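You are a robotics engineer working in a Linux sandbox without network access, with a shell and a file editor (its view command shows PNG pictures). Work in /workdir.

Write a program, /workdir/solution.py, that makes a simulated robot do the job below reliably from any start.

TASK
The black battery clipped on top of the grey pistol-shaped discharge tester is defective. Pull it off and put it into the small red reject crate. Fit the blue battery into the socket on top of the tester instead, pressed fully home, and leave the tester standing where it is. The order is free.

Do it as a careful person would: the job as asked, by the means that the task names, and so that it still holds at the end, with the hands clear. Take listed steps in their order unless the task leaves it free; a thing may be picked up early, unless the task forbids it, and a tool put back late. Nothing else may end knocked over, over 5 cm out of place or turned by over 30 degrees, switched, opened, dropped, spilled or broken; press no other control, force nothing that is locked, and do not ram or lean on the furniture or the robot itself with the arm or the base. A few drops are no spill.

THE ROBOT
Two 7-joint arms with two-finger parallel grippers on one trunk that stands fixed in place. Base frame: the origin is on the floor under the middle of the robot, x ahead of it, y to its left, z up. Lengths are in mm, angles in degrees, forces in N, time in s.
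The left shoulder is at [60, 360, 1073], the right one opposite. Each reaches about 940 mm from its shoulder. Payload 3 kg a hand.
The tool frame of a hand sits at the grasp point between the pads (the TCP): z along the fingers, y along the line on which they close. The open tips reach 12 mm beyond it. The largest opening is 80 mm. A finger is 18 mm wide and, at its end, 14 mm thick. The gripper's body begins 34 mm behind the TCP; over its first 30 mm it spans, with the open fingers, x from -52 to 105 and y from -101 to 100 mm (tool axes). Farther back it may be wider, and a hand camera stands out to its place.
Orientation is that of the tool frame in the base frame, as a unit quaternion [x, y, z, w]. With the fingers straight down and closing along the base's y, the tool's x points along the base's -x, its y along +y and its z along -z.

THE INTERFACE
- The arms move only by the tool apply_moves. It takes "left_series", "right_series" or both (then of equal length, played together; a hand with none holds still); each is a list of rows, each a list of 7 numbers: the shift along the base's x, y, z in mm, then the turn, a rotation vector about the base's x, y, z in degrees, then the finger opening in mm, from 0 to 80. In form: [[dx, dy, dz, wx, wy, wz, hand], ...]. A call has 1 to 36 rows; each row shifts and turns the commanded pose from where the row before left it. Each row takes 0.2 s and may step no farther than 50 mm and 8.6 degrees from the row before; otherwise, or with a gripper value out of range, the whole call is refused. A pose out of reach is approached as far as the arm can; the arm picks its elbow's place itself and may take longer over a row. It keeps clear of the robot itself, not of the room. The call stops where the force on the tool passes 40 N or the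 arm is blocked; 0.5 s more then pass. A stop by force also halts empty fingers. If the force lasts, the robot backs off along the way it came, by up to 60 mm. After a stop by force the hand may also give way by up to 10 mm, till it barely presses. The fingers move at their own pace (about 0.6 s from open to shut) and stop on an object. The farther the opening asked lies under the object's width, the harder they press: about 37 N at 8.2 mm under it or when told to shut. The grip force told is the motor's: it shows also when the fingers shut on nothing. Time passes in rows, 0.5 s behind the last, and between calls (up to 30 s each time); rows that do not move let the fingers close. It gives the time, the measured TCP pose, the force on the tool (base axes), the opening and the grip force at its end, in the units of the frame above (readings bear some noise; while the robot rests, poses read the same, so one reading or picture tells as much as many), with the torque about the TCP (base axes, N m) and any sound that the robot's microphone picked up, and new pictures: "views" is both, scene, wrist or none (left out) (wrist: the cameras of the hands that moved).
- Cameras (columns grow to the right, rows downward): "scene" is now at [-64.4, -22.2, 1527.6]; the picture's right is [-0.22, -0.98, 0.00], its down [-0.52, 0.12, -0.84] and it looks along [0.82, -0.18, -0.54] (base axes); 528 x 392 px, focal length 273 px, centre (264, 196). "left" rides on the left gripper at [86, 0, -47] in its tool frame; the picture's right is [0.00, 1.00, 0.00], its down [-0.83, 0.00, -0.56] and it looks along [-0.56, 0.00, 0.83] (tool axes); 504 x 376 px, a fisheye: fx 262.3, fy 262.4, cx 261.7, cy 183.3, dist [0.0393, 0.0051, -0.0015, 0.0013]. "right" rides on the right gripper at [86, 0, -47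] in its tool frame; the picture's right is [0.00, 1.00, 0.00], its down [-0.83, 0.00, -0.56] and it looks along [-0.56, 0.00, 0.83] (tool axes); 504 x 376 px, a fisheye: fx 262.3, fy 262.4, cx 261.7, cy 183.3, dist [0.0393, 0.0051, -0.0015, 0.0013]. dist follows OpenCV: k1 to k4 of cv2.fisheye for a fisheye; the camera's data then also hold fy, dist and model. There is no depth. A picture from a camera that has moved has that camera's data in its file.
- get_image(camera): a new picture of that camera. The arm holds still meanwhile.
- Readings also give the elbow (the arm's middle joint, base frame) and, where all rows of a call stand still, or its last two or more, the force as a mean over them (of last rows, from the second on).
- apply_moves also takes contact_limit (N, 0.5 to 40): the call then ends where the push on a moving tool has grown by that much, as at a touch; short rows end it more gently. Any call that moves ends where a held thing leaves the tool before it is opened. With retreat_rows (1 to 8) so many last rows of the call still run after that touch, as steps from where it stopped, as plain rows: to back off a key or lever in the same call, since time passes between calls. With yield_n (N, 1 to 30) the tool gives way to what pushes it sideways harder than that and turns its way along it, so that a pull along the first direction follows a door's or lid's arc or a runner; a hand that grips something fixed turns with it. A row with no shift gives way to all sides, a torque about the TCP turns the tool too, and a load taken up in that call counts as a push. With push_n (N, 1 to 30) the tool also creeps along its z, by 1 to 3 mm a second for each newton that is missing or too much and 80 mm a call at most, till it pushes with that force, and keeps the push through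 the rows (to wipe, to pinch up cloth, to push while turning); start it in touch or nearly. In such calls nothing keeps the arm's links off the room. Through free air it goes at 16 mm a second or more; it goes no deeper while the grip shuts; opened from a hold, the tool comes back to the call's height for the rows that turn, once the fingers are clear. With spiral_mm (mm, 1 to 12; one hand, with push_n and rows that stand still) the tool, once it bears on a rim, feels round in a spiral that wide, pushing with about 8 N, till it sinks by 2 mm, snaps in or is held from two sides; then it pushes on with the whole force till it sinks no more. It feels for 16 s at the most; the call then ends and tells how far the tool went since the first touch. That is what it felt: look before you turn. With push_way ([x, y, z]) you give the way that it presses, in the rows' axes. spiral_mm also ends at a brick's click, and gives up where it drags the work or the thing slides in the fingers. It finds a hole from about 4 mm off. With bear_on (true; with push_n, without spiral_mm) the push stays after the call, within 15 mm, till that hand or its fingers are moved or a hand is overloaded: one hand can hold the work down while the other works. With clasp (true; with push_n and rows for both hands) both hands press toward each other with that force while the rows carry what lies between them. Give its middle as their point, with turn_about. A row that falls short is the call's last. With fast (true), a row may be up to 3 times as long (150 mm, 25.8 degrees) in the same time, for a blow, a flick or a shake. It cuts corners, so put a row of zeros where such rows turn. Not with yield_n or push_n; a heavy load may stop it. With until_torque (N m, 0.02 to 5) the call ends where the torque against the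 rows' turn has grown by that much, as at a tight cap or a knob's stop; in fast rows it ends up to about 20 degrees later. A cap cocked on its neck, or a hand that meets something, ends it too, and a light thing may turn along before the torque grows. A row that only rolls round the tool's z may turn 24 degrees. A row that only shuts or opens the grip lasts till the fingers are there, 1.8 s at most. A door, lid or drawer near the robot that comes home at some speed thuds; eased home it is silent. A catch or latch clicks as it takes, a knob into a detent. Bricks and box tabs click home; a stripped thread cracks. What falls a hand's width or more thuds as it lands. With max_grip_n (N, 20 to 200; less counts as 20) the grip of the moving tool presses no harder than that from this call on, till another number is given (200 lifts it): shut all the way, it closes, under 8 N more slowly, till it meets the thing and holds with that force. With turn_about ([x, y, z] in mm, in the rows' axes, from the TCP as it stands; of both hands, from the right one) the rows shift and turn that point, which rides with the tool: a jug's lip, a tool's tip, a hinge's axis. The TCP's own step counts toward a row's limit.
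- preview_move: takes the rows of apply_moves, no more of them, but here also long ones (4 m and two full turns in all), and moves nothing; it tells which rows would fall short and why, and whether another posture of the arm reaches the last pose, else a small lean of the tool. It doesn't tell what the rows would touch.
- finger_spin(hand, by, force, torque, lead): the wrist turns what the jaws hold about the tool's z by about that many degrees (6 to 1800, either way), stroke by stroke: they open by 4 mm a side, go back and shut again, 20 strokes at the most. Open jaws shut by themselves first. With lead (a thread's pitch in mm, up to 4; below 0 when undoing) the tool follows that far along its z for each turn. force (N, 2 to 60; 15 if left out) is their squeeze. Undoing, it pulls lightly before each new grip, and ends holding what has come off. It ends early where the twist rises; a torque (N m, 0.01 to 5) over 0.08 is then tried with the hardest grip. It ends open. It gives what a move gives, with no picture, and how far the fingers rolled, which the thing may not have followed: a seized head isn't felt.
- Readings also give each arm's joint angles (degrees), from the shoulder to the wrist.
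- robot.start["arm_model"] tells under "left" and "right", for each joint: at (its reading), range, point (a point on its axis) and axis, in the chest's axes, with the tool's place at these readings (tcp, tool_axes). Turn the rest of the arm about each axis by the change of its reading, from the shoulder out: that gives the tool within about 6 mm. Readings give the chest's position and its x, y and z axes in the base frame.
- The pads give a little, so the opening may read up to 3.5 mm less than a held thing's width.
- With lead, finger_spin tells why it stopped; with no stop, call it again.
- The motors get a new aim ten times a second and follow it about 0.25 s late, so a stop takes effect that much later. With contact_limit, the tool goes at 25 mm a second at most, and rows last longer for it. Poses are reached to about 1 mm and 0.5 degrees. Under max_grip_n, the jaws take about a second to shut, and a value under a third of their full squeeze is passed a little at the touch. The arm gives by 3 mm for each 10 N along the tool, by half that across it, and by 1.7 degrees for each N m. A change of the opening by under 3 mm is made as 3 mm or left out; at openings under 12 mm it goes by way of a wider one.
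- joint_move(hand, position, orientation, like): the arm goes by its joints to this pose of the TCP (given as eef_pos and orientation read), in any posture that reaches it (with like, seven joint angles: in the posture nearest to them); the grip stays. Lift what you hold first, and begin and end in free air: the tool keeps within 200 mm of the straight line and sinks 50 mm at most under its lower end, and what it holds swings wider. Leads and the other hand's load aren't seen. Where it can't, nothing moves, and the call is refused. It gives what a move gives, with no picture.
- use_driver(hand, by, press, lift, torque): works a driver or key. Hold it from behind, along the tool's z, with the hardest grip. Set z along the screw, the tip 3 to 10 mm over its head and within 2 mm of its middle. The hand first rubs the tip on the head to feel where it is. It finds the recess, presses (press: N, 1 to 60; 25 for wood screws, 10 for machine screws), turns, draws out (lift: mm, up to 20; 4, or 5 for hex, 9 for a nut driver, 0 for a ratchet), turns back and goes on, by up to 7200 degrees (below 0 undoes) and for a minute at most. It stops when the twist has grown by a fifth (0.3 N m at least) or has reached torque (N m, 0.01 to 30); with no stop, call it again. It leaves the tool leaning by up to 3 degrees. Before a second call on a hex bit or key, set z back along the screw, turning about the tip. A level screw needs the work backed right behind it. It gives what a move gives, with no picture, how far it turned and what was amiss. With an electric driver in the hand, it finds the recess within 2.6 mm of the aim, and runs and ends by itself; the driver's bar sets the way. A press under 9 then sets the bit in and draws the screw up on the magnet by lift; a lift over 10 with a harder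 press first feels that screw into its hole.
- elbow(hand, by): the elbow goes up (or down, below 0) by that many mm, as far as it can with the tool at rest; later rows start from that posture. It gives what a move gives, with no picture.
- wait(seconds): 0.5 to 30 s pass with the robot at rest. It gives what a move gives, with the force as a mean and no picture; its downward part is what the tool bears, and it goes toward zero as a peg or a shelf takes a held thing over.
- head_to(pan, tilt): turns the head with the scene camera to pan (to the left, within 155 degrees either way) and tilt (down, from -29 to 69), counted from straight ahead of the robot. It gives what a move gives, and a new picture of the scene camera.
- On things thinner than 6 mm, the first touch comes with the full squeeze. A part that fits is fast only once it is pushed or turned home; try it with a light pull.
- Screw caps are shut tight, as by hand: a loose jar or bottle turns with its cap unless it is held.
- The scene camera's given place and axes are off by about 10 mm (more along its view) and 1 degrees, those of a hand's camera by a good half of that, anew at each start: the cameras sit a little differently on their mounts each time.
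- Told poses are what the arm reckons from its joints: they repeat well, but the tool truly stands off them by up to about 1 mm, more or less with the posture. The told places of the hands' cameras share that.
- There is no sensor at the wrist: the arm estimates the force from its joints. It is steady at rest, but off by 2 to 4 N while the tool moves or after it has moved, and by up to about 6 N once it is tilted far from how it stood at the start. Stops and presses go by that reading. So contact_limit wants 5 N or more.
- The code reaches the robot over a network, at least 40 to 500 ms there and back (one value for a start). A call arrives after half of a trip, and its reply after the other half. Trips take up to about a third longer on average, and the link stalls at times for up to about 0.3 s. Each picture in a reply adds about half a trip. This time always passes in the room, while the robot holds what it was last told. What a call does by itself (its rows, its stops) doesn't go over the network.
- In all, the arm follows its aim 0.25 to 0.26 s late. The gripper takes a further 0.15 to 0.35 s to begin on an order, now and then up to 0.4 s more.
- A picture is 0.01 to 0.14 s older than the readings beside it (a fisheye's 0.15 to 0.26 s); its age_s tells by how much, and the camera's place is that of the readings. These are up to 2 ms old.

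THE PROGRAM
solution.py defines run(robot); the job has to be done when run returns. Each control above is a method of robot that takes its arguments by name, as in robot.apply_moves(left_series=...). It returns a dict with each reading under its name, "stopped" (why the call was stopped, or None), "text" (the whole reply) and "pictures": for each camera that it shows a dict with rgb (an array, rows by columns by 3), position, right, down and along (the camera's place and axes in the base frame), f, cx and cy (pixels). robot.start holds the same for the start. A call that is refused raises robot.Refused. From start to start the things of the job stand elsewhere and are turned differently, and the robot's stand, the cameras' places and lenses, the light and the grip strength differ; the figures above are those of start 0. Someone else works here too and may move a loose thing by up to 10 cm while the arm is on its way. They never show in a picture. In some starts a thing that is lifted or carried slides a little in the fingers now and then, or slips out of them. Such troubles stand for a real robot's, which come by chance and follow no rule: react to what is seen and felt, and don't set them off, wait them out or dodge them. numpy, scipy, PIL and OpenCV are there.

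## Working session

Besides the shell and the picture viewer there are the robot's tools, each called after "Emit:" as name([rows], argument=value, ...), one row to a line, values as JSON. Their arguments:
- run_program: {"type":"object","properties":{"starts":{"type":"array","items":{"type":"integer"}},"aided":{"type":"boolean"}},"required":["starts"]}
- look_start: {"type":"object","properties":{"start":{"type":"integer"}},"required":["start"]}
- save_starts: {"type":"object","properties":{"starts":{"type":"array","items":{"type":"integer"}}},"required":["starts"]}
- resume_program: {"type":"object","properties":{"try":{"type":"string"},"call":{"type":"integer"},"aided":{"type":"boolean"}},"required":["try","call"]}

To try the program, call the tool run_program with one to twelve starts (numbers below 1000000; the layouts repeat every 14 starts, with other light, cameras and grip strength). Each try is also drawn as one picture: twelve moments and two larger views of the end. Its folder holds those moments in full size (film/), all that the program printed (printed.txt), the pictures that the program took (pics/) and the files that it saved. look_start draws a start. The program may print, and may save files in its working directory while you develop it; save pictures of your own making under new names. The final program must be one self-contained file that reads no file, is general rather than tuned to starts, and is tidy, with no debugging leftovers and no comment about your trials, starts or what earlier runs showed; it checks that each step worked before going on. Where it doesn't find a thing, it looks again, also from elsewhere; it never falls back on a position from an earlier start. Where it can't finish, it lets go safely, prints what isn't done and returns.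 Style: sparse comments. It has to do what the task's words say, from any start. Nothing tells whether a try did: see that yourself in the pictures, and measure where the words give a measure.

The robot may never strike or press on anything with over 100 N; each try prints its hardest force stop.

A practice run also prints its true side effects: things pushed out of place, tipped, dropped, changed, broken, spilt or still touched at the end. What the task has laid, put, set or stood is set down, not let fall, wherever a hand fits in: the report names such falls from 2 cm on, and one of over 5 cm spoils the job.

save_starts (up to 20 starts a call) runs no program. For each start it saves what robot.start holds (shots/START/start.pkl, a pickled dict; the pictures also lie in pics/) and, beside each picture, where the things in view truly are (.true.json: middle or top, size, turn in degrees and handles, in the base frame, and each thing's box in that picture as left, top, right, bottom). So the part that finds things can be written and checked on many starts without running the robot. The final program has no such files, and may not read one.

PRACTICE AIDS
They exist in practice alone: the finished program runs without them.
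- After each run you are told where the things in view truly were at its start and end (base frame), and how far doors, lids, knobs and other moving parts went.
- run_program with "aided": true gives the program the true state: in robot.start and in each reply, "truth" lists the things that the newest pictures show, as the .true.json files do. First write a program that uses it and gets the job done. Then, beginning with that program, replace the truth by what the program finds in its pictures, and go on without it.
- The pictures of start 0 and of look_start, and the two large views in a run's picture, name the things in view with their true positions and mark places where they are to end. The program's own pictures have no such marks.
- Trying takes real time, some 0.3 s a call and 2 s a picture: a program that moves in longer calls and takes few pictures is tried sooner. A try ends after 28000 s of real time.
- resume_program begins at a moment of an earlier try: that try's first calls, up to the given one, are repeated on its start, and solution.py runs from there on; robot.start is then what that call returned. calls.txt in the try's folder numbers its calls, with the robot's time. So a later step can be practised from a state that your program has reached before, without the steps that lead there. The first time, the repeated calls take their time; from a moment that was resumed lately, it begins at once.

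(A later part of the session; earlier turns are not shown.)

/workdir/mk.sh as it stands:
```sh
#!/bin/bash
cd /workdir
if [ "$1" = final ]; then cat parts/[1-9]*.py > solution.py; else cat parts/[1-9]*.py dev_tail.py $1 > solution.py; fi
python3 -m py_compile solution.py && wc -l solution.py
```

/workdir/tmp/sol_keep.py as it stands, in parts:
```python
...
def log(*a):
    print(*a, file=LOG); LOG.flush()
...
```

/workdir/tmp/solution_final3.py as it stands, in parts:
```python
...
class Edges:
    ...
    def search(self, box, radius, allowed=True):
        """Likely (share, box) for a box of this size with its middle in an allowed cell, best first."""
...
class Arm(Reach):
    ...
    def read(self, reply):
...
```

Emit:
run_program(starts=[606,600,609])

```text
start 606: the program ran to its end; ended at 171 s after 112 calls; force stops 1, the hardest at 40 N; side effects: none; picture: runs/036_start606/film.png
truly, at the start (base frame, mm): contact discharge gun middle [676.0, -307.0, 925.0], turned 50.0 degrees; battery pack middle [640.0, -277.0, 1063.0], turned 50.0 degrees; reject dish middle [630.0, 255.0, 815.0], turned 124.0 degrees; battery pack middle [684.0, -17.0, 813.0], turned -115.0 degrees; discharge gun power switch middle [558.0, -236.0, 981.0], turned to -0.0 degrees (shut 0.0, open 48.0); discharge gun voltage dial middle [582.0, -211.0, 986.0], turned to 0.0 degrees (shut 0.0, open 180.0)
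truly, at the end (base frame, mm): contact discharge gun middle [674.0, -306.0, 925.0], turned 50.0 degrees; battery pack middle [630.0, 253.0, 817.0], turned 34.0 degrees; reject dish middle [629.0, 254.0, 815.0], turned 124.0 degrees; battery pack middle [638.0, -277.0, 1063.0], turned -130.0 degrees; discharge gun power switch middle [557.0, -236.0, 981.0], turned to -0.0 degrees (shut 0.0, open 48.0); discharge gun voltage dial middle [581.0, -210.0, 986.0], turned to 0.0 degrees (shut 0.0, open 180.0)
truly, parts that move: discharge gun power switch turns from 0 (shut) to 48 (open) degrees: -0 at the start, -0 to -0 on the way, -0 at the end; discharge gun voltage dial turns from 0 (shut) to 180 (open) degrees: 0 at the start, 0 to 0 on the way, 0 at the end; contact discharge gun trigger slides from 0 (shut) to 6 (open) mm: -0 at the start, -0 to -0 on the way, -0 at the end
END True True

start 600: the program ran to its end; ended at 300 s after 190 calls; force stops 0; side effects: none; picture: runs/036_start600/film.png
truly, at the start (base frame, mm): contact discharge gun middle [799.0, -176.0, 925.0], turned -20.0 degrees; battery pack middle [815.0, -132.0, 1063.0], turned -20.0 degrees; reject dish middle [615.0, 308.0, 815.0], turned 76.0 degrees; battery pack middle [615.0, -186.0, 813.0], turned 61.0 degrees; contact discharge gun trigger middle [812.0, -141.0, 936.0], slid to -0.0 (shut 0.0, open 6.0)
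truly, at the end (base frame, mm): contact discharge gun middle [799.0, -175.0, 925.0], turned -20.0 degrees; battery pack middle [618.0, 295.0, 817.0], turned -14.0 degrees; reject dish middle [615.0, 308.0, 815.0], turned 76.0 degrees; battery pack middle [815.0, -131.0, 1063.0], turned 160.0 degrees
truly, parts that move: contact discharge gun trigger slides from 0 (shut) to 6 (open) mm: -0 at the start, -0 to -0 on the way, -0 at the end; discharge gun power switch turns from 0 (shut) to 48 (open) degrees: -0 at the start, -0 to -0 on the way, -0 at the end; discharge gun voltage dial turns from 0 (shut) to 180 (open) degrees: 0 at the start, 0 to 0 on the way, 0 at the end
Setback: the black battery slipped out of the fingers.
Setback: the blue battery slipped out of the fingers.
Setback: the blue battery slipped out of the fingers.
END True True

start 609: the program ran to its end; ended at 247 s after 154 calls; force stops 0; side effects: none; picture: runs/036_start609/film.png
truly, at the start (base frame, mm): contact discharge gun middle [695.0, 47.0, 925.0], turned -104.0 degrees; battery pack middle [740.0, 36.0, 1063.0], turned -104.0 degrees; reject dish middle [831.0, 351.0, 815.0], turned 166.0 degrees; battery pack middle [579.0, -122.0, 813.0], turned -175.0 degrees
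truly, at the end (base frame, mm): contact discharge gun middle [694.0, 47.0, 925.0], turned -104.0 degrees; battery pack middle [835.0, 349.0, 817.0], turned -104.0 degrees; reject dish middle [831.0, 350.0, 815.0], turned 166.0 degrees; battery pack middle [740.0, 36.0, 1063.0], turned 77.0 degrees
truly, parts that move: discharge gun voltage dial turns from 0 (shut) to 180 (open) degrees: 0 at the start, 0 to 0 on the way, 0 at the end; discharge gun power switch turns from 0 (shut) to 48 (open) degrees: -0 at the start, -0 to -0 on the way, -0 at the end; contact discharge gun trigger slides from 0 (shut) to 6 (open) mm: -0 at the start, -0 to -0 on the way, -0 at the end
Setback: the blue battery slipped out of the fingers.
Setback: the blue battery slipped out of the fingers.
END True True
```

```bash
cd /workdir && ./mk.sh final && md5sum solution.py && grep -n -i "force\|40 N" runs/036_start606/log.txt | cut -c1-260 | head -20
```

```text
1518 solution.py
072c6a99c929d3d012d1f8a67df6042f  solution.py
73:      #31 t54.0 l n17 [ 640.8 -276.7 1064.9] F [-1.8  0.4  0.9] g 59.9 J [38 50 19] E [-21 -18   5] contact_limit=7 stopped in row 15 (left hand): the force on the tool changed by as muc
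100:      #52 t89.3 l n11 [629.5 254.7 829. ] F [-1.7 -0.9 -0.1] g 49.8 J [-25  31  36] E [-12 -87  12] contact_limit=7 stopped in row 8 (left hand): the force on the tool changed by as much
102:      #54 t91.6 l n3 [629.5 254.6 829.4] F [-1.4 -2.1 -0.2] g 52.8 J [-25  31  36] E [-13 -87  12] stopped in row 3 (left hand): the force on the tool passed its limit a
183:      #97 t154.6 r n24 [ 639.9 -278.  1075.7] F [ 0.9  0.8 -0.4] g 49.8 J [ 53   4 -44] E [  2 -14   0] contact_limit=7 stopped in row 16 (right hand): the force on the tool changed by as mu
```

```bash
cd /workdir && sed -n 85,120p runs/036_start606/log.txt | cut -c1-280; sed -n 50,60p runs/036_start606/calls.txt | cut -c1-400
```

```text
      #42 t66.9 l n4 [ 632.3 -271.2 1106.3] F [-1.3 -1.5 -2.4] g 49.8 J [37 46 20] E [-21 -17   5] 
 park right
 plan_path ([ 633. -100. 1107.  -40.   30.    0.] [547. -67. 913. -48.  14.   0.] [622. 277. 898. -56.  30.   0.]) 1.7s
      #43 t70.6 l n7 [ 632.1 -100.5 1106.8] F [-2.3 -2.  -1.5] g 49.8 J [17 20 24] E [-22 -27   3] 
      #44 t73.0 l n9 [546.8 -67.9 912.1] F [-0.5 -1.  -2.9] g 49.8 J [19 25 23] E [-31 -37   4] 
      #45 t76.6 l n15 [621.9 275.3 897.9] F [-2.  -1.7 -2.1] g 49.8 J [-55  29  59] E [  -8 -134   29] 
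      #46 ELBOW {'hand': 'left', 'by': 28.937687380700027} [-27.5  17.7  35.7] E [ -5 -51   4] [622.0, 275.7, 897.8] None
      #47 t79.0 l n1 [621.8 275.7 897.5] F [-1.5 -0.9 -1.4] g 49.8 J [-28  18  36] E [ -6 -51   5] 
      #48 image left
 check_crate True Box([630.4 254.7 815. ] -56.1) 0.0s
 park right
 plan_path ([630. 255. 881. -56.  30.   0.]) 0.4s
      #49 t80.6 l n2 [630.  253.8 880.3] F [-0.9 -1.4 -1.7] g 49.8 J [-24  22  35] E [ -9 -62   6] 
      #50 t81.8 l n3 [630.2 254.4 862.7] F [-0.8 -1.4 -1.6] g 49.8 J [-25  25  35] E [-11 -71   8] 
      #51 t87.2 l n24 [629.6 254.2 833.9] F [-1.1 -0.8 -2. ] g 49.8 J [-25  30  36] E [-12 -85  11] contact_limit=7 
      #52 t89.3 l n11 [629.5 254.7 829. ] F [-1.7 -0.9 -0.1] g 49.8 J [-25  31  36] E [-12 -87  12] contact_limit=7 stopped in row 8 (left hand): the force on the tool changed by as much
      #53 t90.1 l n1 [629.4 254.6 829.3] F [-1.9 -1.3 -2.2] g 49.8 J [-25  31  36] E [-12 -88  12] 
      #54 t91.6 l n3 [629.5 254.6 829.4] F [-1.4 -2.1 -0.2] g 52.8 J [-25  31  36] E [-13 -87  12] stopped in row 3 (left hand): the force on the tool passed its limit a
      #55 t93.4 l n6 [630.  254.7 846.8] F [-1.  -2.5 -1. ] g 52.9 J [-25  28  36] E [-11 -79  10] 
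      #56 t94.4 l n1 [630.1 254.8 846.8] F [-1.  -2.6 -0.7] g 65.9 J [-24  27  35] E [-11 -77  10] 
 let_go left Box([630.4 254.7 817. ] -56.1)
      #57 t95.2 l n1 [630.1 254.8 846.8] F [-1.  -2.6 -0.8] g 65.9 J [-24  27  35] E [-11 -77  10] 
      #58 t97.0 l n6 [618.3 273.2 893.8] F [-1.2 -2.  -0.1] g 65.9 J [-28  18  36] E [ -6 -54   5] 
      #59 t98.0 l n1 [618.4 273.  894.1] F [-1.1 -2.1 -0.2] g 79.9 J [-28  18  36] E [ -6 -54   5] 
  examine left black [630. 255. 847. -56.  30.  -0.]
   park right
   plan_path ([642. 237. 929. -56.   0.   0.]) 0.0s
      #60 t99.7 l n5 [642.7 238.1 929.2] F [-0.2  0.2 -0.2] g 79.9 J [-1 19 13] E [ -4 -20   0] 
      #61 t100.5 l n1 [642.6 237.5 929.1] F [-0.5 -0.2 -0.3] g 79.9 J [-1 19 14] E [ -4 -20   1] 
      #62 image left
      free [ 0.  -0.  -0.1] 0.1
   see_battery black Box([629.4 254.1 817. ] 304.0) 0.3s
see_crate True Box([630.2 253.6 815. ] -55.9) 0.5s
fetch blue
 calibrate right blue [690. -16. 823. -25.  10.   0.]
  park left
50 81.8 s apply_moves
51 87.2 s apply_moves
52 89.3 s apply_moves
53 90.1 s apply_moves
54 91.6 s apply_moves
55 93.4 s apply_moves
56 94.4 s apply_moves
57 95.2 s apply_moves
58 97.0 s apply_moves
59 98.0 s apply_moves
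60 99.7 s apply_moves
```

```bash
cd /workdir && cat parts/1_geometry.py | head -60; cat parts/6_plan.py
```

```text
"""Swap the discharge tester's black battery for the blue one.

Lengths are mm, angles degrees. A hand pose is [x, y, z, heading, tilt, roll]: the fingers
point down, lean toward the heading by the tilt and close across it.
"""
import contextlib
import itertools

import cv2
import numpy as np
from scipy.optimize import least_squares
from scipy.spatial.transform import Rotation

BENCH = 800.0
HOUSING_TOP = BENCH + 250.0
CRATE_FLOOR = BENCH + 4.0
BATTERY = np.array([80.0, 50.0, 26.0])
HOUSING = np.array([150.0, 75.0, 85.0])
CRATE = np.array([130.0, 90.0, 30.0])
GRIP_DEPTH = 16.0
CAMERA = np.array([86.0, 0.0, -47.0])
UP = np.array([0.0, 0.0, 1.0])
CORNERS = np.array(list(itertools.product((-1.0, 1.0), repeat=3)))


class Setback(Exception):
    """A step did not work; the job goes on from a fresh look."""


def first(pair):
    return pair[0]


def wrap(angle, period=360.0):
    return (angle + period / 2) % period - period / 2


def unit(v):
    return v / (np.linalg.norm(v, axis=-1, keepdims=True) + 1e-9)


def across(v, axis):
    return v - np.sum(v * axis, axis=-1, keepdims=True) * axis


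def yaw_axes(heading):
    c, s = np.cos(np.radians(heading)), np.sin(np.radians(heading))
    return np.array([[c, -s, 0.0], [s, c, 0.0], [0.0, 0.0, 1.0]])


def tool_axes(pose):
    angles = np.stack([pose[..., 3], pose[..., 5], 180 - pose[..., 4]], axis=-1)
    return Rotation.from_euler("ZXY", angles, degrees=True).as_matrix()


def make_pose(point, heading, tilt=0.0):
    return np.array([*point, heading, tilt, 0.0])


def shifted(pose, shift):


class Cell:
    """What is known of the bench, and plans that keep clear of it."""
    TILTS = (0, 10, -10, 20, -20, -30, 25, -38, 30, 35, 40)

    def __init__(self, arms):
        self.arms = arms
        self.old, self.new = Battery("black"), Battery("blue")
        self.housing = self.crate = self.edge = None
        self.fixtures = []
        self.lead = np.empty((0, 3))
        self.dice, self.repeats = np.random.default_rng(0), 0

    def variety(self):
        """A cost that makes plans differ once the same setback has come again."""
        return self.dice.uniform(0, 10 * self.repeats)

    def seat(self):
        return Box(self.housing.top + UP * BATTERY[2] / 2, self.housing.heading, BATTERY)

    def goal(self, battery, size):
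        if battery.blue:
            return self.seat()
        return Box([*self.crate.centre[:2], CRATE_FLOOR + size[2] / 2], self.crate.heading, size)

    def obstacles(self, besides=None):
        boxes = self.fixtures + (tester_parts(self.housing) if self.housing else [])
        others = [battery.box for battery in (self.old, self.new) if battery is not besides]
        return boxes + [box for box in [self.crate] + others if box]

    def room(self, arm, poses, besides=None, opening=80.0, touching=None, load=None):
        """Spare reach and clearance at each pose; the fingers may meet the box named touching."""
        spare, centres, radii = arm.solve(poses)
        tips = finger_spheres(opening)
        if load:
            tips = np.vstack([finger_spheres(load.width), load.spheres()])
        tip_centres = poses[:, None, :3] + np.einsum("nij,kj->nki", tool_axes(poses), tips[:, :3])
        clear = (centres[..., 2] - BENCH - radii).min(axis=1)
        for box in self.obstacles(besides):
            clear = np.minimum(clear, (box.distance(centres) - radii).min(axis=1))
            if box is not touching:
                clear = np.minimum(clear, (box.distance(tip_centres) - tips[:, 3]).min(axis=1))
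        return spare, clear

    def support(self, box):
        """The housing or the crate if the box lies on it."""
        if self.housing and box.centre[2] > HOUSING_TOP:
            return self.housing
        if self.crate and self.crate.distance(box.centre, 2) < 0:
            return self.crate
        return None

    def strain(self, arm, pose, battery, box, margin, opening=None):
        """How tight it is to work on a box at this pose; None if it cannot be done."""
        spare, clear = self.room(arm, np.array([pose, hover(pose, 20), hover(pose)]), battery,
                                 opening or box.size[1] + 22, self.support(box))
        if spare.min() < 4 + margin or clear.min() < 2 + margin / 2:
            return None
        turn = abs(pose[3] - arm.bearing(pose))
        return max(0, 25 - spare.min()) + max(0, 15 - clear.min()) + turn / 15 + self.variety()

    @staticmethod
    def grasp_pose(arm, box, heading, tilt, shift):
        point = box.top + (tip_height(tilt) - GRIP_DEPTH) * UP + shift * yaw_axes(heading)[:, 0]
        return arm.pose(point, heading, tilt)

    def grasps(self, arm, battery, box, margin):
        """The best (cost, pose) for each (tilt, shift along the battery) that works."""
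        found = {}
        if np.linalg.norm(box.centre - arm.shoulder) > 960:
            return found
        for tilt in self.TILTS:
            for shift in {0, -12 * int(np.sign(tilt))}:
                options = []
                for heading in (box.heading, box.heading + 180):
                    pose = self.grasp_pose(arm, box, heading, tilt, shift)
                    strain = self.strain(arm, pose, battery, box, margin)
                    if strain is not None:
                        options.append((strain + abs(tilt) / 3 + abs(shift) / 2, pose))
                if options:
                    found[tilt, shift] = min(options, key=first)
        return found

    def all_grasps(self, battery, box, margin, arms):
        return {arm: self.grasps(arm, battery, box, margin) for arm in arms}

    @staticmethod
    def link(takes, leaves):
        """The cheapest (cost, arm, pose) to take a battery so that it can be left at the other place."""
        options = [(cost + later + 4 * abs(tilt - next_tilt), arm, pose)
                   for arm in takes for (tilt, shift), (cost, pose) in takes[arm].items()
                   for (next_tilt, next_shift), (later, _) in leaves[arm].items()
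                   if shift == next_shift and abs(tilt - next_tilt) <= 15]
        return min(options, key=first, default=None)

    def free_spots(self, battery, start, goal):
        """Free places on the bench, those on the way from start to goal first."""
        spots = np.array(list(itertools.product(np.arange(self.edge + 110, 800, 35), np.arange(-280, 400, 35),
                                                [BENCH])))
        space = np.min([box.distance(spots, 2) for box in self.obstacles(battery)], axis=0)
        if len(self.lead):
            space = np.minimum(space, np.linalg.norm(spots[:, None] - self.lead, axis=2).min(axis=1) + 20)
        far = np.max([np.linalg.norm((spots - arm.shoulder)[:, :2], axis=1) for arm in self.arms], axis=0)
        way = sum(np.linalg.norm((spots - end)[:, :2], axis=1) for end in (start, goal))
        cost = way + 3 * np.maximum(0, 140 - space) + 3 * np.maximum(0, far - 740)
        return [spots[i] for i in np.argsort(cost) if space[i] > 75]

    def plan_leg(self, battery, box, margin, arms):
        """(arm, grasp, stopover or None) for the next carry toward the goal; None if there is none."""
        goal = self.goal(battery, box.size)
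        takes = self.all_grasps(battery, box, margin, arms)
        if not any(takes.values()):
            return None
        leaves = self.all_grasps(battery, goal, margin, self.arms)
        if not any(leaves.values()):
            raise Setback(f"the place for the {battery.name} battery is out of reach")
        direct = self.link(takes, leaves)
        options = [(*direct, None)] if direct else []
        if not direct or direct[0] > 90:
            for tried, spot in enumerate(self.free_spots(battery, box.centre, goal.centre)[:40:2]):
                if tried > 1 and options:
                    break
                for heading in (0, 45, 90, 135):
                    stop = Box(spot + UP * box.size[2] / 2, heading, box.size)
                    there = self.all_grasps(battery, stop, 10.0, self.arms)
                    out, on = self.link(takes, there), self.link(there, leaves)
                    if out and on:
                        options.append((out[0] + on[0] + 80 + 5 * tried, *out[1:], stop))
        return min(options, key=first)[1:] if options else None

    def touches(self, battery):
        """(cost, arm, pose) for the fingertips on a battery's top, best first."""
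        box, options = battery.box, []
        for arm, tilt, turn in itertools.product(self.arms, (0, 20, 30, -20, -35, -46), (10, -10, *range(0, 360, 30))):
            bearing, choices = arm.bearing(box.centre), []
            insets = [-inset * yaw_axes(bearing)[:, 0] for inset in (0, 8, 15)]
            for inset in insets + [side * (box.size[0] / 2 - 12) * box.axes[:, 0] for side in (-1, 1)]:
                pose = arm.pose(box.top + tip_height(tilt) * UP + inset, bearing + turn + 180 * (tilt < 0), tilt)
                strain = self.strain(arm, pose, battery, box, 3.0, 10.0)
                if strain is not None:
                    choices.append((strain + abs(tilt) / 5 + np.linalg.norm(inset) / 2, arm, pose))
            options += sorted(choices, key=first)[:1]
        return sorted(options, key=first)

    def plan_slide(self, battery):
        """(arm, touch pose, end pose) to slide a battery to where it can be gripped."""
        box = battery.box
        for _, arm, pose in self.touches(battery)[:10]:
            for length, turn in itertools.product((90, 130, 170, 60), sorted(range(-150, 181, 30), key=abs)):
                shift = -length * yaw_axes(arm.bearing(box.centre) + turn)[:, 0]
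                way = line(pose, make_pose(pose[:3] + shift, pose[3], max(pose[4], -30)))
                spare, clear = self.room(arm, np.vstack([way, hover(way[-1])]), battery, 10.0)
                space = np.min([other.distance(np.linspace(box.centre, box.centre + shift, 9))
                                for other in self.obstacles(battery)], axis=0)
                end = box.moved(*shift[:2])
                if (spare.min() > 4 and clear.min() > 3 and space.min() >= min(55, space[0] - 1) and space[-1] > 70
                        and end.centre[0] > self.edge + 50 and self.plan_leg(battery, end, 16.0, self.arms)):
                    return arm, pose, way[-1]
        return None

    def plan_upend(self, battery, arms):
        """(arm, grasp, place, tip) to stand a battery that lies on its back on one end."""
        box, options = battery.box, []
        spots = self.free_spots(battery, box.centre, box.centre)[:40:3]
        for arm, heading, tilt in itertools.product(arms, (box.heading, box.heading + 180), (-38, -30, 25, 20)):
            tip = -90 * np.sign(tilt)
            grasp = self.grasp_pose(arm, box, heading, tilt, tip / 4)
            strain = self.strain(arm, grasp, battery, box, 2.0)
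            if strain is None:
                continue
            load = Load(battery, grasp, None, tip)
            for (rank, spot), turn in itertools.product(enumerate(spots), range(0, 360, 30)):
                pose = load.hand_pose(arm, spot, arm.bearing(spot) + turn, tilt + 0.9 * tip)
                place = Box(spot + UP * BATTERY[0] / 2, pose[3], BATTERY[::-1])
                later = self.strain(arm, pose, battery, place, 8.0)
                if later is not None:
                    options.append((strain + later + 3 * rank, arm, grasp, place, tip))
        return min(options, key=first)[1:] if options else None

    def plan_topple(self, battery, arms):
        """(arm, start pose, end pose) to push a standing battery over; a rising push keeps it from sliding."""
        box, options = battery.box, []
        thin = box.axes[:, np.argmin(box.size[:2])]
        ways = [way for way in (thin, -thin) if battery.fall_toward is None or way @ battery.fall_toward > 0]
        for arm, way, turn, tilt in itertools.product(arms, ways, (0, 90, 180, 270), (0, 20, 35, -20, -40)):
            point = box.top + (tip_height(tilt) - 13) * UP
            ends = np.array([arm.pose(point, box.heading + turn, tilt)] * 2)
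            ends[:, :3] += np.outer((-42, box.size[2] / 4), way) + np.outer((-5, 11), UP)
            spare, clear = self.room(arm, np.vstack([ends, hover(ends[0]), hover(ends[1])]), battery, 0.0)
            space = min(other.distance(box.centre + 50 * way, 2) for other in self.obstacles(battery))
            if spare.min() > 6 and clear.min() > 6:
                options.append((abs(tilt) / 3 + abs(ends[0, 3] - arm.aim[3]) / 10 - min(space, 70), arm, *ends))
        return min(options, key=first)[1:] if options else None

    def plan_release(self, arm, place):
        """The pose that sets the held battery down on a place."""
        load, options = arm.load, []
        slack = 24 if place.size[2] < place.size[0] else 9
        for extra, heading in itertools.product(range(-slack, slack + 1, 3), (place.heading, place.heading + 180)):
            pose = load.hand_pose(arm, place.centre - UP * place.size[2] / 2, heading, load.tilt + extra)
            strain = self.strain(arm, pose, load.battery, place, 0.0)
            if strain is not None:
                options.append((strain + 4 * abs(extra) + abs(pose[3] - arm.aim[3]) / 10, pose))
        if not options:
            raise Setback(f"the {load.battery.name} battery cannot be set down as it is held")
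        return min(options, key=first)[1]

    def plan_stopover(self, arm):
        """A free place nearby for the held battery."""
        for spot in self.free_spots(arm.load.battery, arm.aim[:3], arm.aim[:3])[arm.load.setbacks::5]:
            place = Box(spot + UP * arm.load.size[2] / 2, arm.aim[3], arm.load.size)
            with contextlib.suppress(Setback):
                self.plan_release(arm, place)
                return place
        return None

    def view_poses(self, arm, point, like):
        """(cost, pose) for poses from which the hand's camera sees a point from above."""
        sights = [(18, 250), (22, 225), (18, 300)]
        if not arm.load:
            sights = [(24, 160), (36, 160), (24, 200), (48, 190), (36, 250), (48, 250), (48, 320)]
        poses, costs = [], []
        for turn, tilt, (rank, (angle, far)) in itertools.product(range(-160, 181, 20), {like[4], -35, -18, 0, 15, 30},
                                                                  enumerate(sights)):
            tool = tool_axes(make_pose(point, like[3] + turn, tilt))
            ray = np.array([-np.sin(np.radians(angle)), 0, np.cos(np.radians(angle))])
            poses.append(arm.pose(point - tool @ (CAMERA + far * ray), like[3] + turn, tilt))
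            costs.append(abs(tilt - like[4]) / 3 + 3 * rank + max(0, abs(angle + tilt) - 30))
        spare, clear = self.room(arm, np.array(poses), load=arm.load)
        costs = costs + np.maximum(0, 50 - clear) / 2 + np.maximum(0, 25 - spare) / 2
        usable = (spare > 8) & (clear > 20) & (costs < 70)
        return [(costs[i] + 40 * self.hidden(point, poses[i]) + self.variety(), poses[i])
                for i in np.flatnonzero(usable)]

    def hidden(self, point, pose):
        """Whether the tester stands between the hand's camera and the bench under a point."""
        if not self.housing or point[2] > HOUSING_TOP:
            return False
        sight = np.linspace([*point[:2], BENCH + BATTERY[2]], camera_place(pose), 16)
        return any(part.distance(sight).min() < 5 for part in tester_parts(self.housing))

    def plan_view(self, arm, point, like):
        options = [(cost + abs(pose[3] - like[3]) / 4, pose) for cost, pose in self.view_poses(arm, point, like)]
        if not options:
            raise Setback("there is no room to look from")
        return min(options, key=first)[1]

    def plan_orbit(self, arm, point, like):
        """Three poses to see a point from, turned well apart; the last is much like the given one."""
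        chosen = [self.plan_view(arm, point, like)]
        options = self.view_poses(arm, point + 25 * UP, make_pose(point, like[3]))
        for _ in range(2):
            chosen.append(min(((cost + abs(pose[3] - chosen[-1][3]) / 10
                                - min(80, *(abs(wrap(pose[3] - other[3])) for other in chosen)), pose)
                               for cost, pose in options), key=first, default=(0, chosen[0]))[1])
        return chosen[::-1]

    def plan_path(self, arm, goal):
        for margin in (25, 12, 5):
            corners = self.search_path(arm, goal, margin)
            if corners:
                return corners
        raise Setback(f"there is no clear way for the {arm.name} hand")

    def hazards(self):
        """Spots over and around the bench, and how bad a fall there is: out of reach 1, onto the floor 2."""
        spots = np.array(list(itertools.product(np.arange(-300, 700, 40) + self.edge, np.arange(-560, 700, 40),
                                                [BENCH + 55])))
        reached = np.zeros(len(spots), bool)
        for arm, (turn, tilt) in itertools.product(self.arms, ((0, 0), (0, 30), (-80, 25), (80, 25), (180, -40))):
            poses = np.column_stack([spots, arm.bearing(spots) - arm.side * turn, np.tile((tilt, 0), (len(spots), 1))])
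            spare, clear = self.room(arm, poses, opening=10.0)
            reached |= (spare > 15) & (clear > 0)
        return spots, np.where(spots[:, 0] > self.edge, ~reached, 2.0)

    def waypoints(self, arm, start, goal):
        """Poses in free air that a way from start to goal might go by."""
        vias = start + self.dice.uniform(-0.3, 1.3, (400, 1)).clip(0, 1) * (goal - start)
        low, high = sorted((start, goal), key=lambda end: end[2])
        vias[:, :2] += self.dice.normal(size=(400, 2)) * self.dice.uniform(20, 170, (400, 1))
        vias[:, 2] = self.dice.uniform(low[2], max(high[2], HOUSING_TOP + 150) + 20, 400)
        vias[:, 4] *= self.dice.uniform(0, 1.6, 400).clip(0, 1)
        if arm.load:
            shafts = itertools.product(range(0, 360, 30), (120, 170, 230), (0, high[2] - low[2]))
            vias = np.vstack([shifted(high, yaw_axes(turn) @ [out, 0, -down]) for turn, out, down in shafts] + [vias])
        spare, clear = self.room(arm, vias, opening=arm.gap, load=arm.load)
        return vias[(spare > 8) & (clear > 25) & (vias[:, 0] > arm.home[0] - 30)][:130]

    def search_path(self, arm, goal, margin):
        """Corners of a clear way; a load stays low and over bare bench within reach where it can."""
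        start, load = arm.aim, arm.load
        spots, hazards = self.hazards() if load else (None, None)
        spare, clear = self.room(arm, np.array([start, goal]), opening=arm.gap, load=load)
        need_spare = min(4, spare.min() - 1)

        def fall(height):
            return bool(load) * ((height - BENCH) / 90) ** 2

        def cost(a, b):
            poses = line(a, b, 15.0)
            reach, room = self.room(arm, poses, opening=arm.gap, load=load)
            need = np.min([end_room - 1 + np.linalg.norm(poses[:, :3] - end[:3], axis=1) / 8
                           for end, end_room in zip((start, goal), clear)], axis=0)
            if reach.min() < need_spare or np.any(room < np.minimum(need, margin)):
                return np.inf
            weight = 1 + np.maximum(0, 50 - room) / 25
            if load:
                aside = np.linalg.norm(poses[:, None, :2] - spots[:, :2], axis=2) / (15 + (poses[:, 2:3] - BENCH) / 8)
                nearness = (1 + aside ** 2) ** -2
                hazard = nearness @ hazards / nearness.sum(axis=1)
                cluttered = np.any([box.distance(poses[:, :3], 2) < 45 + box.size[2] / 3
                                    for box in self.obstacles()], axis=0)
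                weight += fall(poses[:, 2]) + (2 + fall(poses[:, 2])) * 2 * cluttered + 120 * hazard
            return weight.mean() * (np.linalg.norm(b[:3] - a[:3]) + 20)

        best = (cost(start, goal), [goal])
        if np.isfinite(best[0]) and (not load or np.linalg.norm(goal[:3] - start[:3]) < 60):
            return best[1]
        vias = self.waypoints(arm, start, goal)
        out, on = np.array([(cost(start, via), cost(via, goal)) for via in vias]).reshape(-1, 2).T
        best = min([best] + [(a + b, [via, goal]) for a, b, via in zip(out, on, vias)], key=first)
        apart = np.linalg.norm(vias[:, None, :3] - vias[:, :3], axis=2) + 20
        bound = out[:, None] + on + apart * (1 + fall((vias[:, None, 2] + vias[:, 2]) / 2))
        for i, j in zip(*np.unravel_index(np.argsort(bound, axis=None)[:200], bound.shape)):
            if bound[i, j] < best[0]:
                best = min(best, (out[i] + cost(vias[i], vias[j]) + on[j], [vias[i], vias[j], goal]), key=first)
        return best[1] if np.isfinite(best[0]) else None
```

```bash
cd /workdir && cat > tmp/stops.py <<'E'
import glob,re
for f in sorted(glob.glob('runs/0[23]*/log.txt')):
    L=open(f).read().split('\n'); ctx='';pp=''
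    for i,l in enumerate(L):
        if re.match(r'^[a-z]',l) and not l.startswith('see_'): ctx=l[:30]
        if 'plan_path' in l: pp=l
        if 'passed its limit' in l:
            print(f[5:18],ctx,'|',re.findall(r'\[[^\]]*\]',pp)[-1],'|',l.strip()[:75])
E
python3 tmp/stops.py; ls runs/0[23]*/log.txt | wc -l; sed -n 60,180p parts/1_geometry.py
```

```text
036_start606/ reject left | [630. 255. 881. -56.  30.   0.] | #54 t91.6 l n3 [629.5 254.6 829.4] F [-1.4 -2.1 -0.2] g 52.8 J [-25  31  36
80
def shifted(pose, shift):
    return pose + np.r_[shift, 0.0, 0.0, 0.0]


def hover(pose, back=45.0):
    return shifted(pose, 8 * UP - back * tool_axes(pose)[:, 2])


def camera_place(pose):
    return pose[:3] + tool_axes(pose) @ CAMERA


def tip_height(tilt):
    """How far the lowest corner of the fingertips lies under the TCP."""
    return 12 * np.cos(np.radians(tilt)) + 9 * abs(np.sin(np.radians(tilt)))


def line(a, b, step=20.0, turn=7.0):
    count = max(1.0, np.linalg.norm(b[:3] - a[:3]) / step, np.linalg.norm(b[3:] - a[3:]) / turn)
    return np.linspace(a, b, int(np.ceil(count)) + 1)[1:]


class Box:
    """An upright box; its first side runs along the heading."""

    def __init__(self, centre, heading, size):
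        self.centre = np.array(centre, float)
        self.heading = float(heading)
        self.size = np.array(size, float)
        self.axes = yaw_axes(heading)
        self.top = self.centre + UP * self.size[2] / 2

    def local(self, points):
        return (points - self.centre) @ self.axes

    def world(self, points):
        return self.centre + np.asarray(points, float) @ self.axes.T

    def moved(self, dx, dy, turn=0.0):
        return Box(self.centre + [dx, dy, 0.0], self.heading + turn, self.size)

    def raised(self, rise):
        return Box(self.centre + rise * UP, self.heading, self.size)

    def matches(self, other):
        return (self.size[2] == other.size[2] and np.linalg.norm(self.centre - other.centre) < 18
                and abs(wrap(self.heading - other.heading, 180)) < 15)

    def distance(self, points, dims=3):
        out = (np.abs(self.local(points)) - self.size / 2)[..., :dims]
        return np.linalg.norm(np.maximum(out, 0), axis=-1) + np.minimum(out.max(axis=-1), 0)


def tester_parts(housing):
    """Housing, nose, probe, knobs, handle with trigger, and foot."""
    parts = [((95, 0, 0), (42, 46, 46)), ((142, 0, 0), (54, 10, 10)),
             ((-87, 0, -22), (26, 66, 26)), ((-16, 0, -110), (66, 36, 136)),
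             ((-5, 0, -192.5), (134, 90, 30))]
    return [housing] + [Box(housing.world(at), housing.heading, size) for at, size in parts]


def hand_spheres():
    """Spheres (x, y, z, radius) in tool axes that cover the hand without its fingers."""
    palm = itertools.product((-16, 16), np.linspace(-93, 93, 9), (-42, -70, -100), [8])
    block = itertools.product([-44], (-36, -12, 12, 36), (-42, -65), [8])
    rest = [(*CAMERA, 19), (58, 0, -66, 14), (0, 0, -135, 62), (0, 0, -185, 62), (0, 0, -245, 62)]
    return np.array([*palm, *block, *rest], float)


def finger_spheres(opening):
    return np.array([(0, side * (opening / 2 + out), z, radius) for side in (-1, 1)
                     for out, z, radius in ((7, 3, 9), (8, -10, 10), (15, -25, 11))], float)


class Reach:
    """Elbow-up kinematics of one arm."""
    UPPER, FORE, ELBOW_OFFSET, WRIST_OFFSET, TOOL = 326.6, 392.8, 82.5, 88.0, 207.0
    TWIST = (-108.0, 198.0)
    HAND = hand_spheres()

    def __init__(self, shoulder):
        self.shoulder = np.array(shoulder, float)
        self.side = np.sign(self.shoulder[1])

    def bearing(self, points):
        d = points[..., :2] - self.shoulder[:2]
        return np.degrees(np.arctan2(d[..., 1], d[..., 0]))

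    def pose(self, point, heading, tilt=0.0):
        """The pose with its heading counted the way the last joint can turn."""
        middle = self.bearing(point) - self.side * np.mean(self.TWIST)
        return make_pose(point, middle + wrap(heading - middle), tilt)

    def solve(self, poses):
        """Spare reach (negative past a joint's range) and spheres that cover hand, forearm and elbow."""
        axes = tool_axes(poses)
        along = axes[:, :, 2]
        flange = poses[:, :3] - self.TOOL * along
        knuckle = self.shoulder + 300 * UP
        for _ in range(4):
            offset = unit(across(knuckle - flange, along))
            wrist = flange + self.WRIST_OFFSET * offset
            span = np.linalg.norm(wrist - self.shoulder, axis=1, keepdims=True)
            ahead = (wrist - self.shoulder) / span
            above = unit(across(UP, ahead))
            run = (span ** 2 + self.UPPER ** 2 - self.FORE ** 2) / (2 * span)
            elbow = self.shoulder + run * ahead + np.sqrt(np.maximum(self.UPPER ** 2 - run ** 2, 0)) * above
            knuckle = elbow + self.ELBOW_OFFSET * above
        rough = -self.side * (poses[:, 3] - self.bearing(poses))
        in_tool = np.einsum("ni,nij->nj", offset, axes)
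        twist = rough + wrap(-self.side * np.degrees(np.arctan2(in_tool[:, 1], in_tool[:, 0])) - rough)
        bent = np.linalg.norm(across(knuckle - flange, along), axis=1) > 60
        usable = (twist > self.TWIST[0]) & (twist < self.TWIST[1]) & bent & (span[:, 0] > 330)
        spare = np.where(usable, self.UPPER + self.FORE - span[:, 0], -100.0)
        outward = 72 * self.side * np.cross(along, offset)
        back = unit(knuckle - wrist)
        centres = [wrist + d * back for d in (0, 70, 140, 210, 280)]
        centres += [wrist + d * back + s * outward for d in (0, 70, 140) for s in (-1, 1)]
        radii = np.r_[self.HAND[:, 3], [75] * 5, [84, 52] * 3, 85]
        hand = poses[:, None, :3] + np.einsum("nij,kj->nki", axes, self.HAND[:, :3])
        return spare, np.concatenate([hand, np.stack(centres + [elbow], axis=1)], axis=1), radii
```

```bash
cd /workdir && grep -l "passed" runs/*/log.txt | head -40; echo; grep -h "stopped" runs/03[0-4]*/log.txt | sed 's/.*stopped/stopped/; s/row [0-9]*//; s/(.* hand)//' | cut -c1-60 | sort | uniq -c; ls runs/0[23]*/log.txt | tr '\n' ' ' | cut -c1-2500; diff tmp/parts_final2/8_job.py parts/8_job.py 2>/dev/null | head -80; ls tmp | head -80
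```

```text
runs/016_start5/log.txt
runs/018_start111/log.txt
runs/036_start606/log.txt

     23 stopped in  : the force on the tool changed by as mu
     20 stopped in  : the force on the tool changed by as muc
      8 stopped in  : the force on the tool changed by as much
      2 stopped in  : the held thing left the tool; the comma
      1 stopped in  : the held thing left the tool; the comman
      1 stopped in  : the held thing left the tool; the comman heard
runs/020_start111/log.txt runs/021_start111/log.txt runs/022_start108/log.txt runs/022_start111/log.txt runs/022_start112/log.txt runs/022_start113/log.txt runs/022_start114/log.txt runs/022_start116/log.txt runs/023_start200/log.txt runs/023_start201/log.txt runs/023_start202/log.txt runs/023_start203/log.txt runs/023_start204/log.txt runs/023_start205/log.txt runs/023_start206/log.txt runs/023_start207/log.txt runs/023_start208/log.txt runs/023_start209/log.txt runs/023_start210/log.txt runs/023_start211/log.txt runs/024_start206/log.txt runs/025_start212/log.txt runs/025_start213/log.txt runs/025_start214/log.txt runs/025_start215/log.txt runs/025_start216/log.txt runs/025_start217/log.txt runs/025_start218/log.txt runs/025_start219/log.txt runs/026_start212/log.txt runs/026_start216/log.txt runs/026_start217/log.txt runs/026_start218/log.txt runs/026_start220/log.txt runs/026_start221/log.txt runs/026_start222/log.txt runs/026_start223/log.txt runs/027_start308/log.txt runs/027_start309/log.txt runs/027_start310/log.txt runs/027_start311/log.txt runs/027_start312/log.txt runs/027_start313/log.txt runs/027_start314/log.txt runs/027_start315/log.txt runs/027_start316/log.txt runs/027_start317/log.txt runs/027_start318/log.txt runs/027_start319/log.txt runs/028_start223/log.txt runs/028_start224/log.txt runs/028_start225/log.txt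 runs/028_start226/log.txt runs/028_start227/log.txt runs/028_start228/log.txt runs/028_start229/log.txt runs/028_start230/log.txt runs/030_start411/log.txt runs/030_start416/log.txt runs/030_start417/log.txt runs/030_start418/log.txt runs/030_start419/log.txt runs/030_start420/log.txt runs/030_start421/log.txt runs/030_start422/log.txt runs/030_start423/log.txt runs/030_start424/log.txt runs/030_start425/log.txt runs/030_start429/log.txt runs/031_start3/log.txt runs/031_start9/log.txt runs/033_start510/log.txt runs/033_start515/log.txt runs/034_start411/log.txt runs/034_start420/log.txt runs/034_start510/log.txt runs/034_start515/log.txt runs/036_start600/log.txt runs/036_start606/log.txt runs/036_start609/log.txt 
19c19
<         """Lever the battery out of its clip over one fingertip, so that the tester stays put."""
---
>         """Lever the battery out of its clip over one fingertip, which bears down so that the tester stays put."""
24c24
<         for roll in range(1, 11):
---
>         for roll in range(12):
27c27
<             arm.follow(np.linspace(arm.aim, level + [0, 0, 0, 0, 0, roll], 3)[1:])
---
>             arm.follow(np.linspace(arm.aim, level + [0, 0, -5, 0, 0, roll], 3)[1:])
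geo_keep.py
m.png
m2.png
parts_before_slide
parts_before_tumble
parts_final1
parts_final2
parts_final3
parts_run027
sol_016.py
sol_keep.py
solution_final1.py
solution_final2.py
solution_final3.py
stops.py
tpl0.npy
```

```bash
cd /workdir && cat > tmp/rej.py <<'E'
import glob,re
for f in sorted(glob.glob('runs/03*/log.txt')):
    L=open(f).read().split('\n')
    for i,l in enumerate(L):
        if l.startswith('reject'):
            j=i
            while j<len(L) and 'let_go' not in L[j] and 'SETBACK' not in L[j]: j+=1
            if j==len(L) or 'SETBACK' in L[j]: continue
            pp=[x for x in L[i:j] if 'plan_path' in x][-1]
            k=max(x for x in range(i,j) if 'contact_limit=7' in L[x])
            out=[]
            for x in L[k:j]:
                m=re.search(r'n(\d+) \[\s*(\S+)\s+(\S+)\s+([^\]\s]+)\s*\] F (\[[^\]]*\]) g (\S+)',x)
                if m: out.append(f'n{m[1]} z{m[4]} Fz{m[5][1:-1].split()[2]} g{m[6]}'+('!' if 'passed' in x else ''))
            print(f[5:17],'tilt',re.findall(r'\[[^\]]*\]',pp)[-1][1:-1].split()[4],' | '.join(out))
E
python3 tmp/rej.py
```

```text
030_start411 tilt 30. n11 z828.9 Fz-1.1 g49.9 | n1 z829.2 Fz-3. g49.9 | n3 z830.1 Fz-0.3 g51.1 | n6 z846.5 Fz-0.9 g51.1 | n1 z846.6 Fz-1.1 g66.0
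030_start416 tilt 32. n11 z831.2 Fz-1.5 g49.9 | n1 z831.7 Fz-3.1 g49.9 | n3 z831.7 Fz-1.2 g52.9 | n6 z846.3 Fz-1. g52.9 | n1 z847.1 Fz-0.6 g65.8
030_start417 tilt 29. n11 z828.3 Fz-1.4 g49.8 | n1 z828.4 Fz-3. g49.8 | n3 z828.6 Fz-0.9 g50.2 | n3 z829.1 Fz-1.1 g52.7 | n6 z846.9 Fz-2.7 g52.7 | n1 z846.9 Fz-2.9 g65.6
030_start418 tilt 25. n11 z827.6 Fz0.4 g49.6 | n1 z827.8 Fz-1.6 g49.6 | n3 z828. Fz0.6 g50.7 | n7 z846.2 Fz-1. g50.7 | n1 z846.4 Fz-0.9 g65.6
030_start419 tilt 20. n11 z827.4 Fz2.1 g49.9 | n1 z827.4 Fz0.5 g49.9 | n3 z828. Fz2. g50.2 | n3 z828. Fz4.3 g52.6 | n7 z845.9 Fz0. g52.6 | n1 z845.9 Fz0.1 g65.7
030_start420 tilt 20. n11 z826.9 Fz-0.4 g50.2 | n1 z827.2 Fz-0.3 g50.2 | n3 z827.9 Fz1. g52.8 | n7 z846.4 Fz1.2 g52.8 | n1 z846.5 Fz1.2 g65.9
030_start421 tilt 0. n11 z824.3 Fz0.6 g50.0 | n1 z824.8 Fz-2.3 g50.0 | n3 z825.3 Fz-0.8 g52.7 | n7 z844.3 Fz-1.1 g52.7 | n1 z844.3 Fz-1.4 g65.6
030_start422 tilt 25. n11 z827.7 Fz0.2 g49.9 | n1 z827.8 Fz-2.1 g49.9 | n3 z828.5 Fz-0.2 g52.8 | n7 z846.7 Fz-2.1 g53.0 | n1 z846.4 Fz-2.1 g66.0
030_start423 tilt 30. n11 z829.3 Fz-0.9 g50.0 | n1 z829.5 Fz-2.7 g50.0 | n3 z830.2 Fz-1.6 g50.0 | n3 z830.3 Fz-1.6 g53.0 | n6 z847. Fz-2.2 g53.0 | n1 z846.7 Fz-2.3 g66.0
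030_start424 tilt 30. n11 z828.6 Fz1.1 g49.9 | n1 z829. Fz0.7 g49.9 | n3 z829.1 Fz1.3 g51.0 | n6 z846.4 Fz-0.3 g51.0 | n1 z846.6 Fz-0.5 g66.0
030_start425 tilt 29. n11 z829.2 Fz-0.9 g50.0 | n1 z829.5 Fz-2.7 g50.0 | n3 z829.7 Fz0.2 g51.1 | n6 z845.8 Fz-1.1 g51.1 | n1 z845.9 Fz-1.2 g66.1
030_start429 tilt 20. n11 z827. Fz-0.1 g49.9 | n1 z827.5 Fz-1.1 g49.9 | n3 z827.9 Fz0. g50.2 | n3 z828. Fz0.7 g53.1 | n7 z847.3 Fz0.3 g53.1 | n1 z846.9 Fz0.9 g66.1
036_start600 tilt 0. n24 z842.1 Fz0.3 g49.4 | n1 z843.9 Fz-1.8 g49.4 | n1 z844.2 Fz0.3 g66.4
036_start606 tilt 30. n11 z829. Fz-0.1 g49.8 | n1 z829.3 Fz-2.2 g49.8 | n3 z829.4 Fz-0.2 g52.8! | n6 z846.8 Fz-1. g52.9 | n1 z846.8 Fz-0.7 g65.9
036_start609 tilt 10. n11 z829.8 Fz1.6 g49.7 | n1 z830.4 Fz0.3 g49.7 | n3 z830.4 Fz1.3 g51.5 | n5 z845.6 Fz-1.4 g51.5 | n1 z845.4 Fz-1.3 g66.4
```

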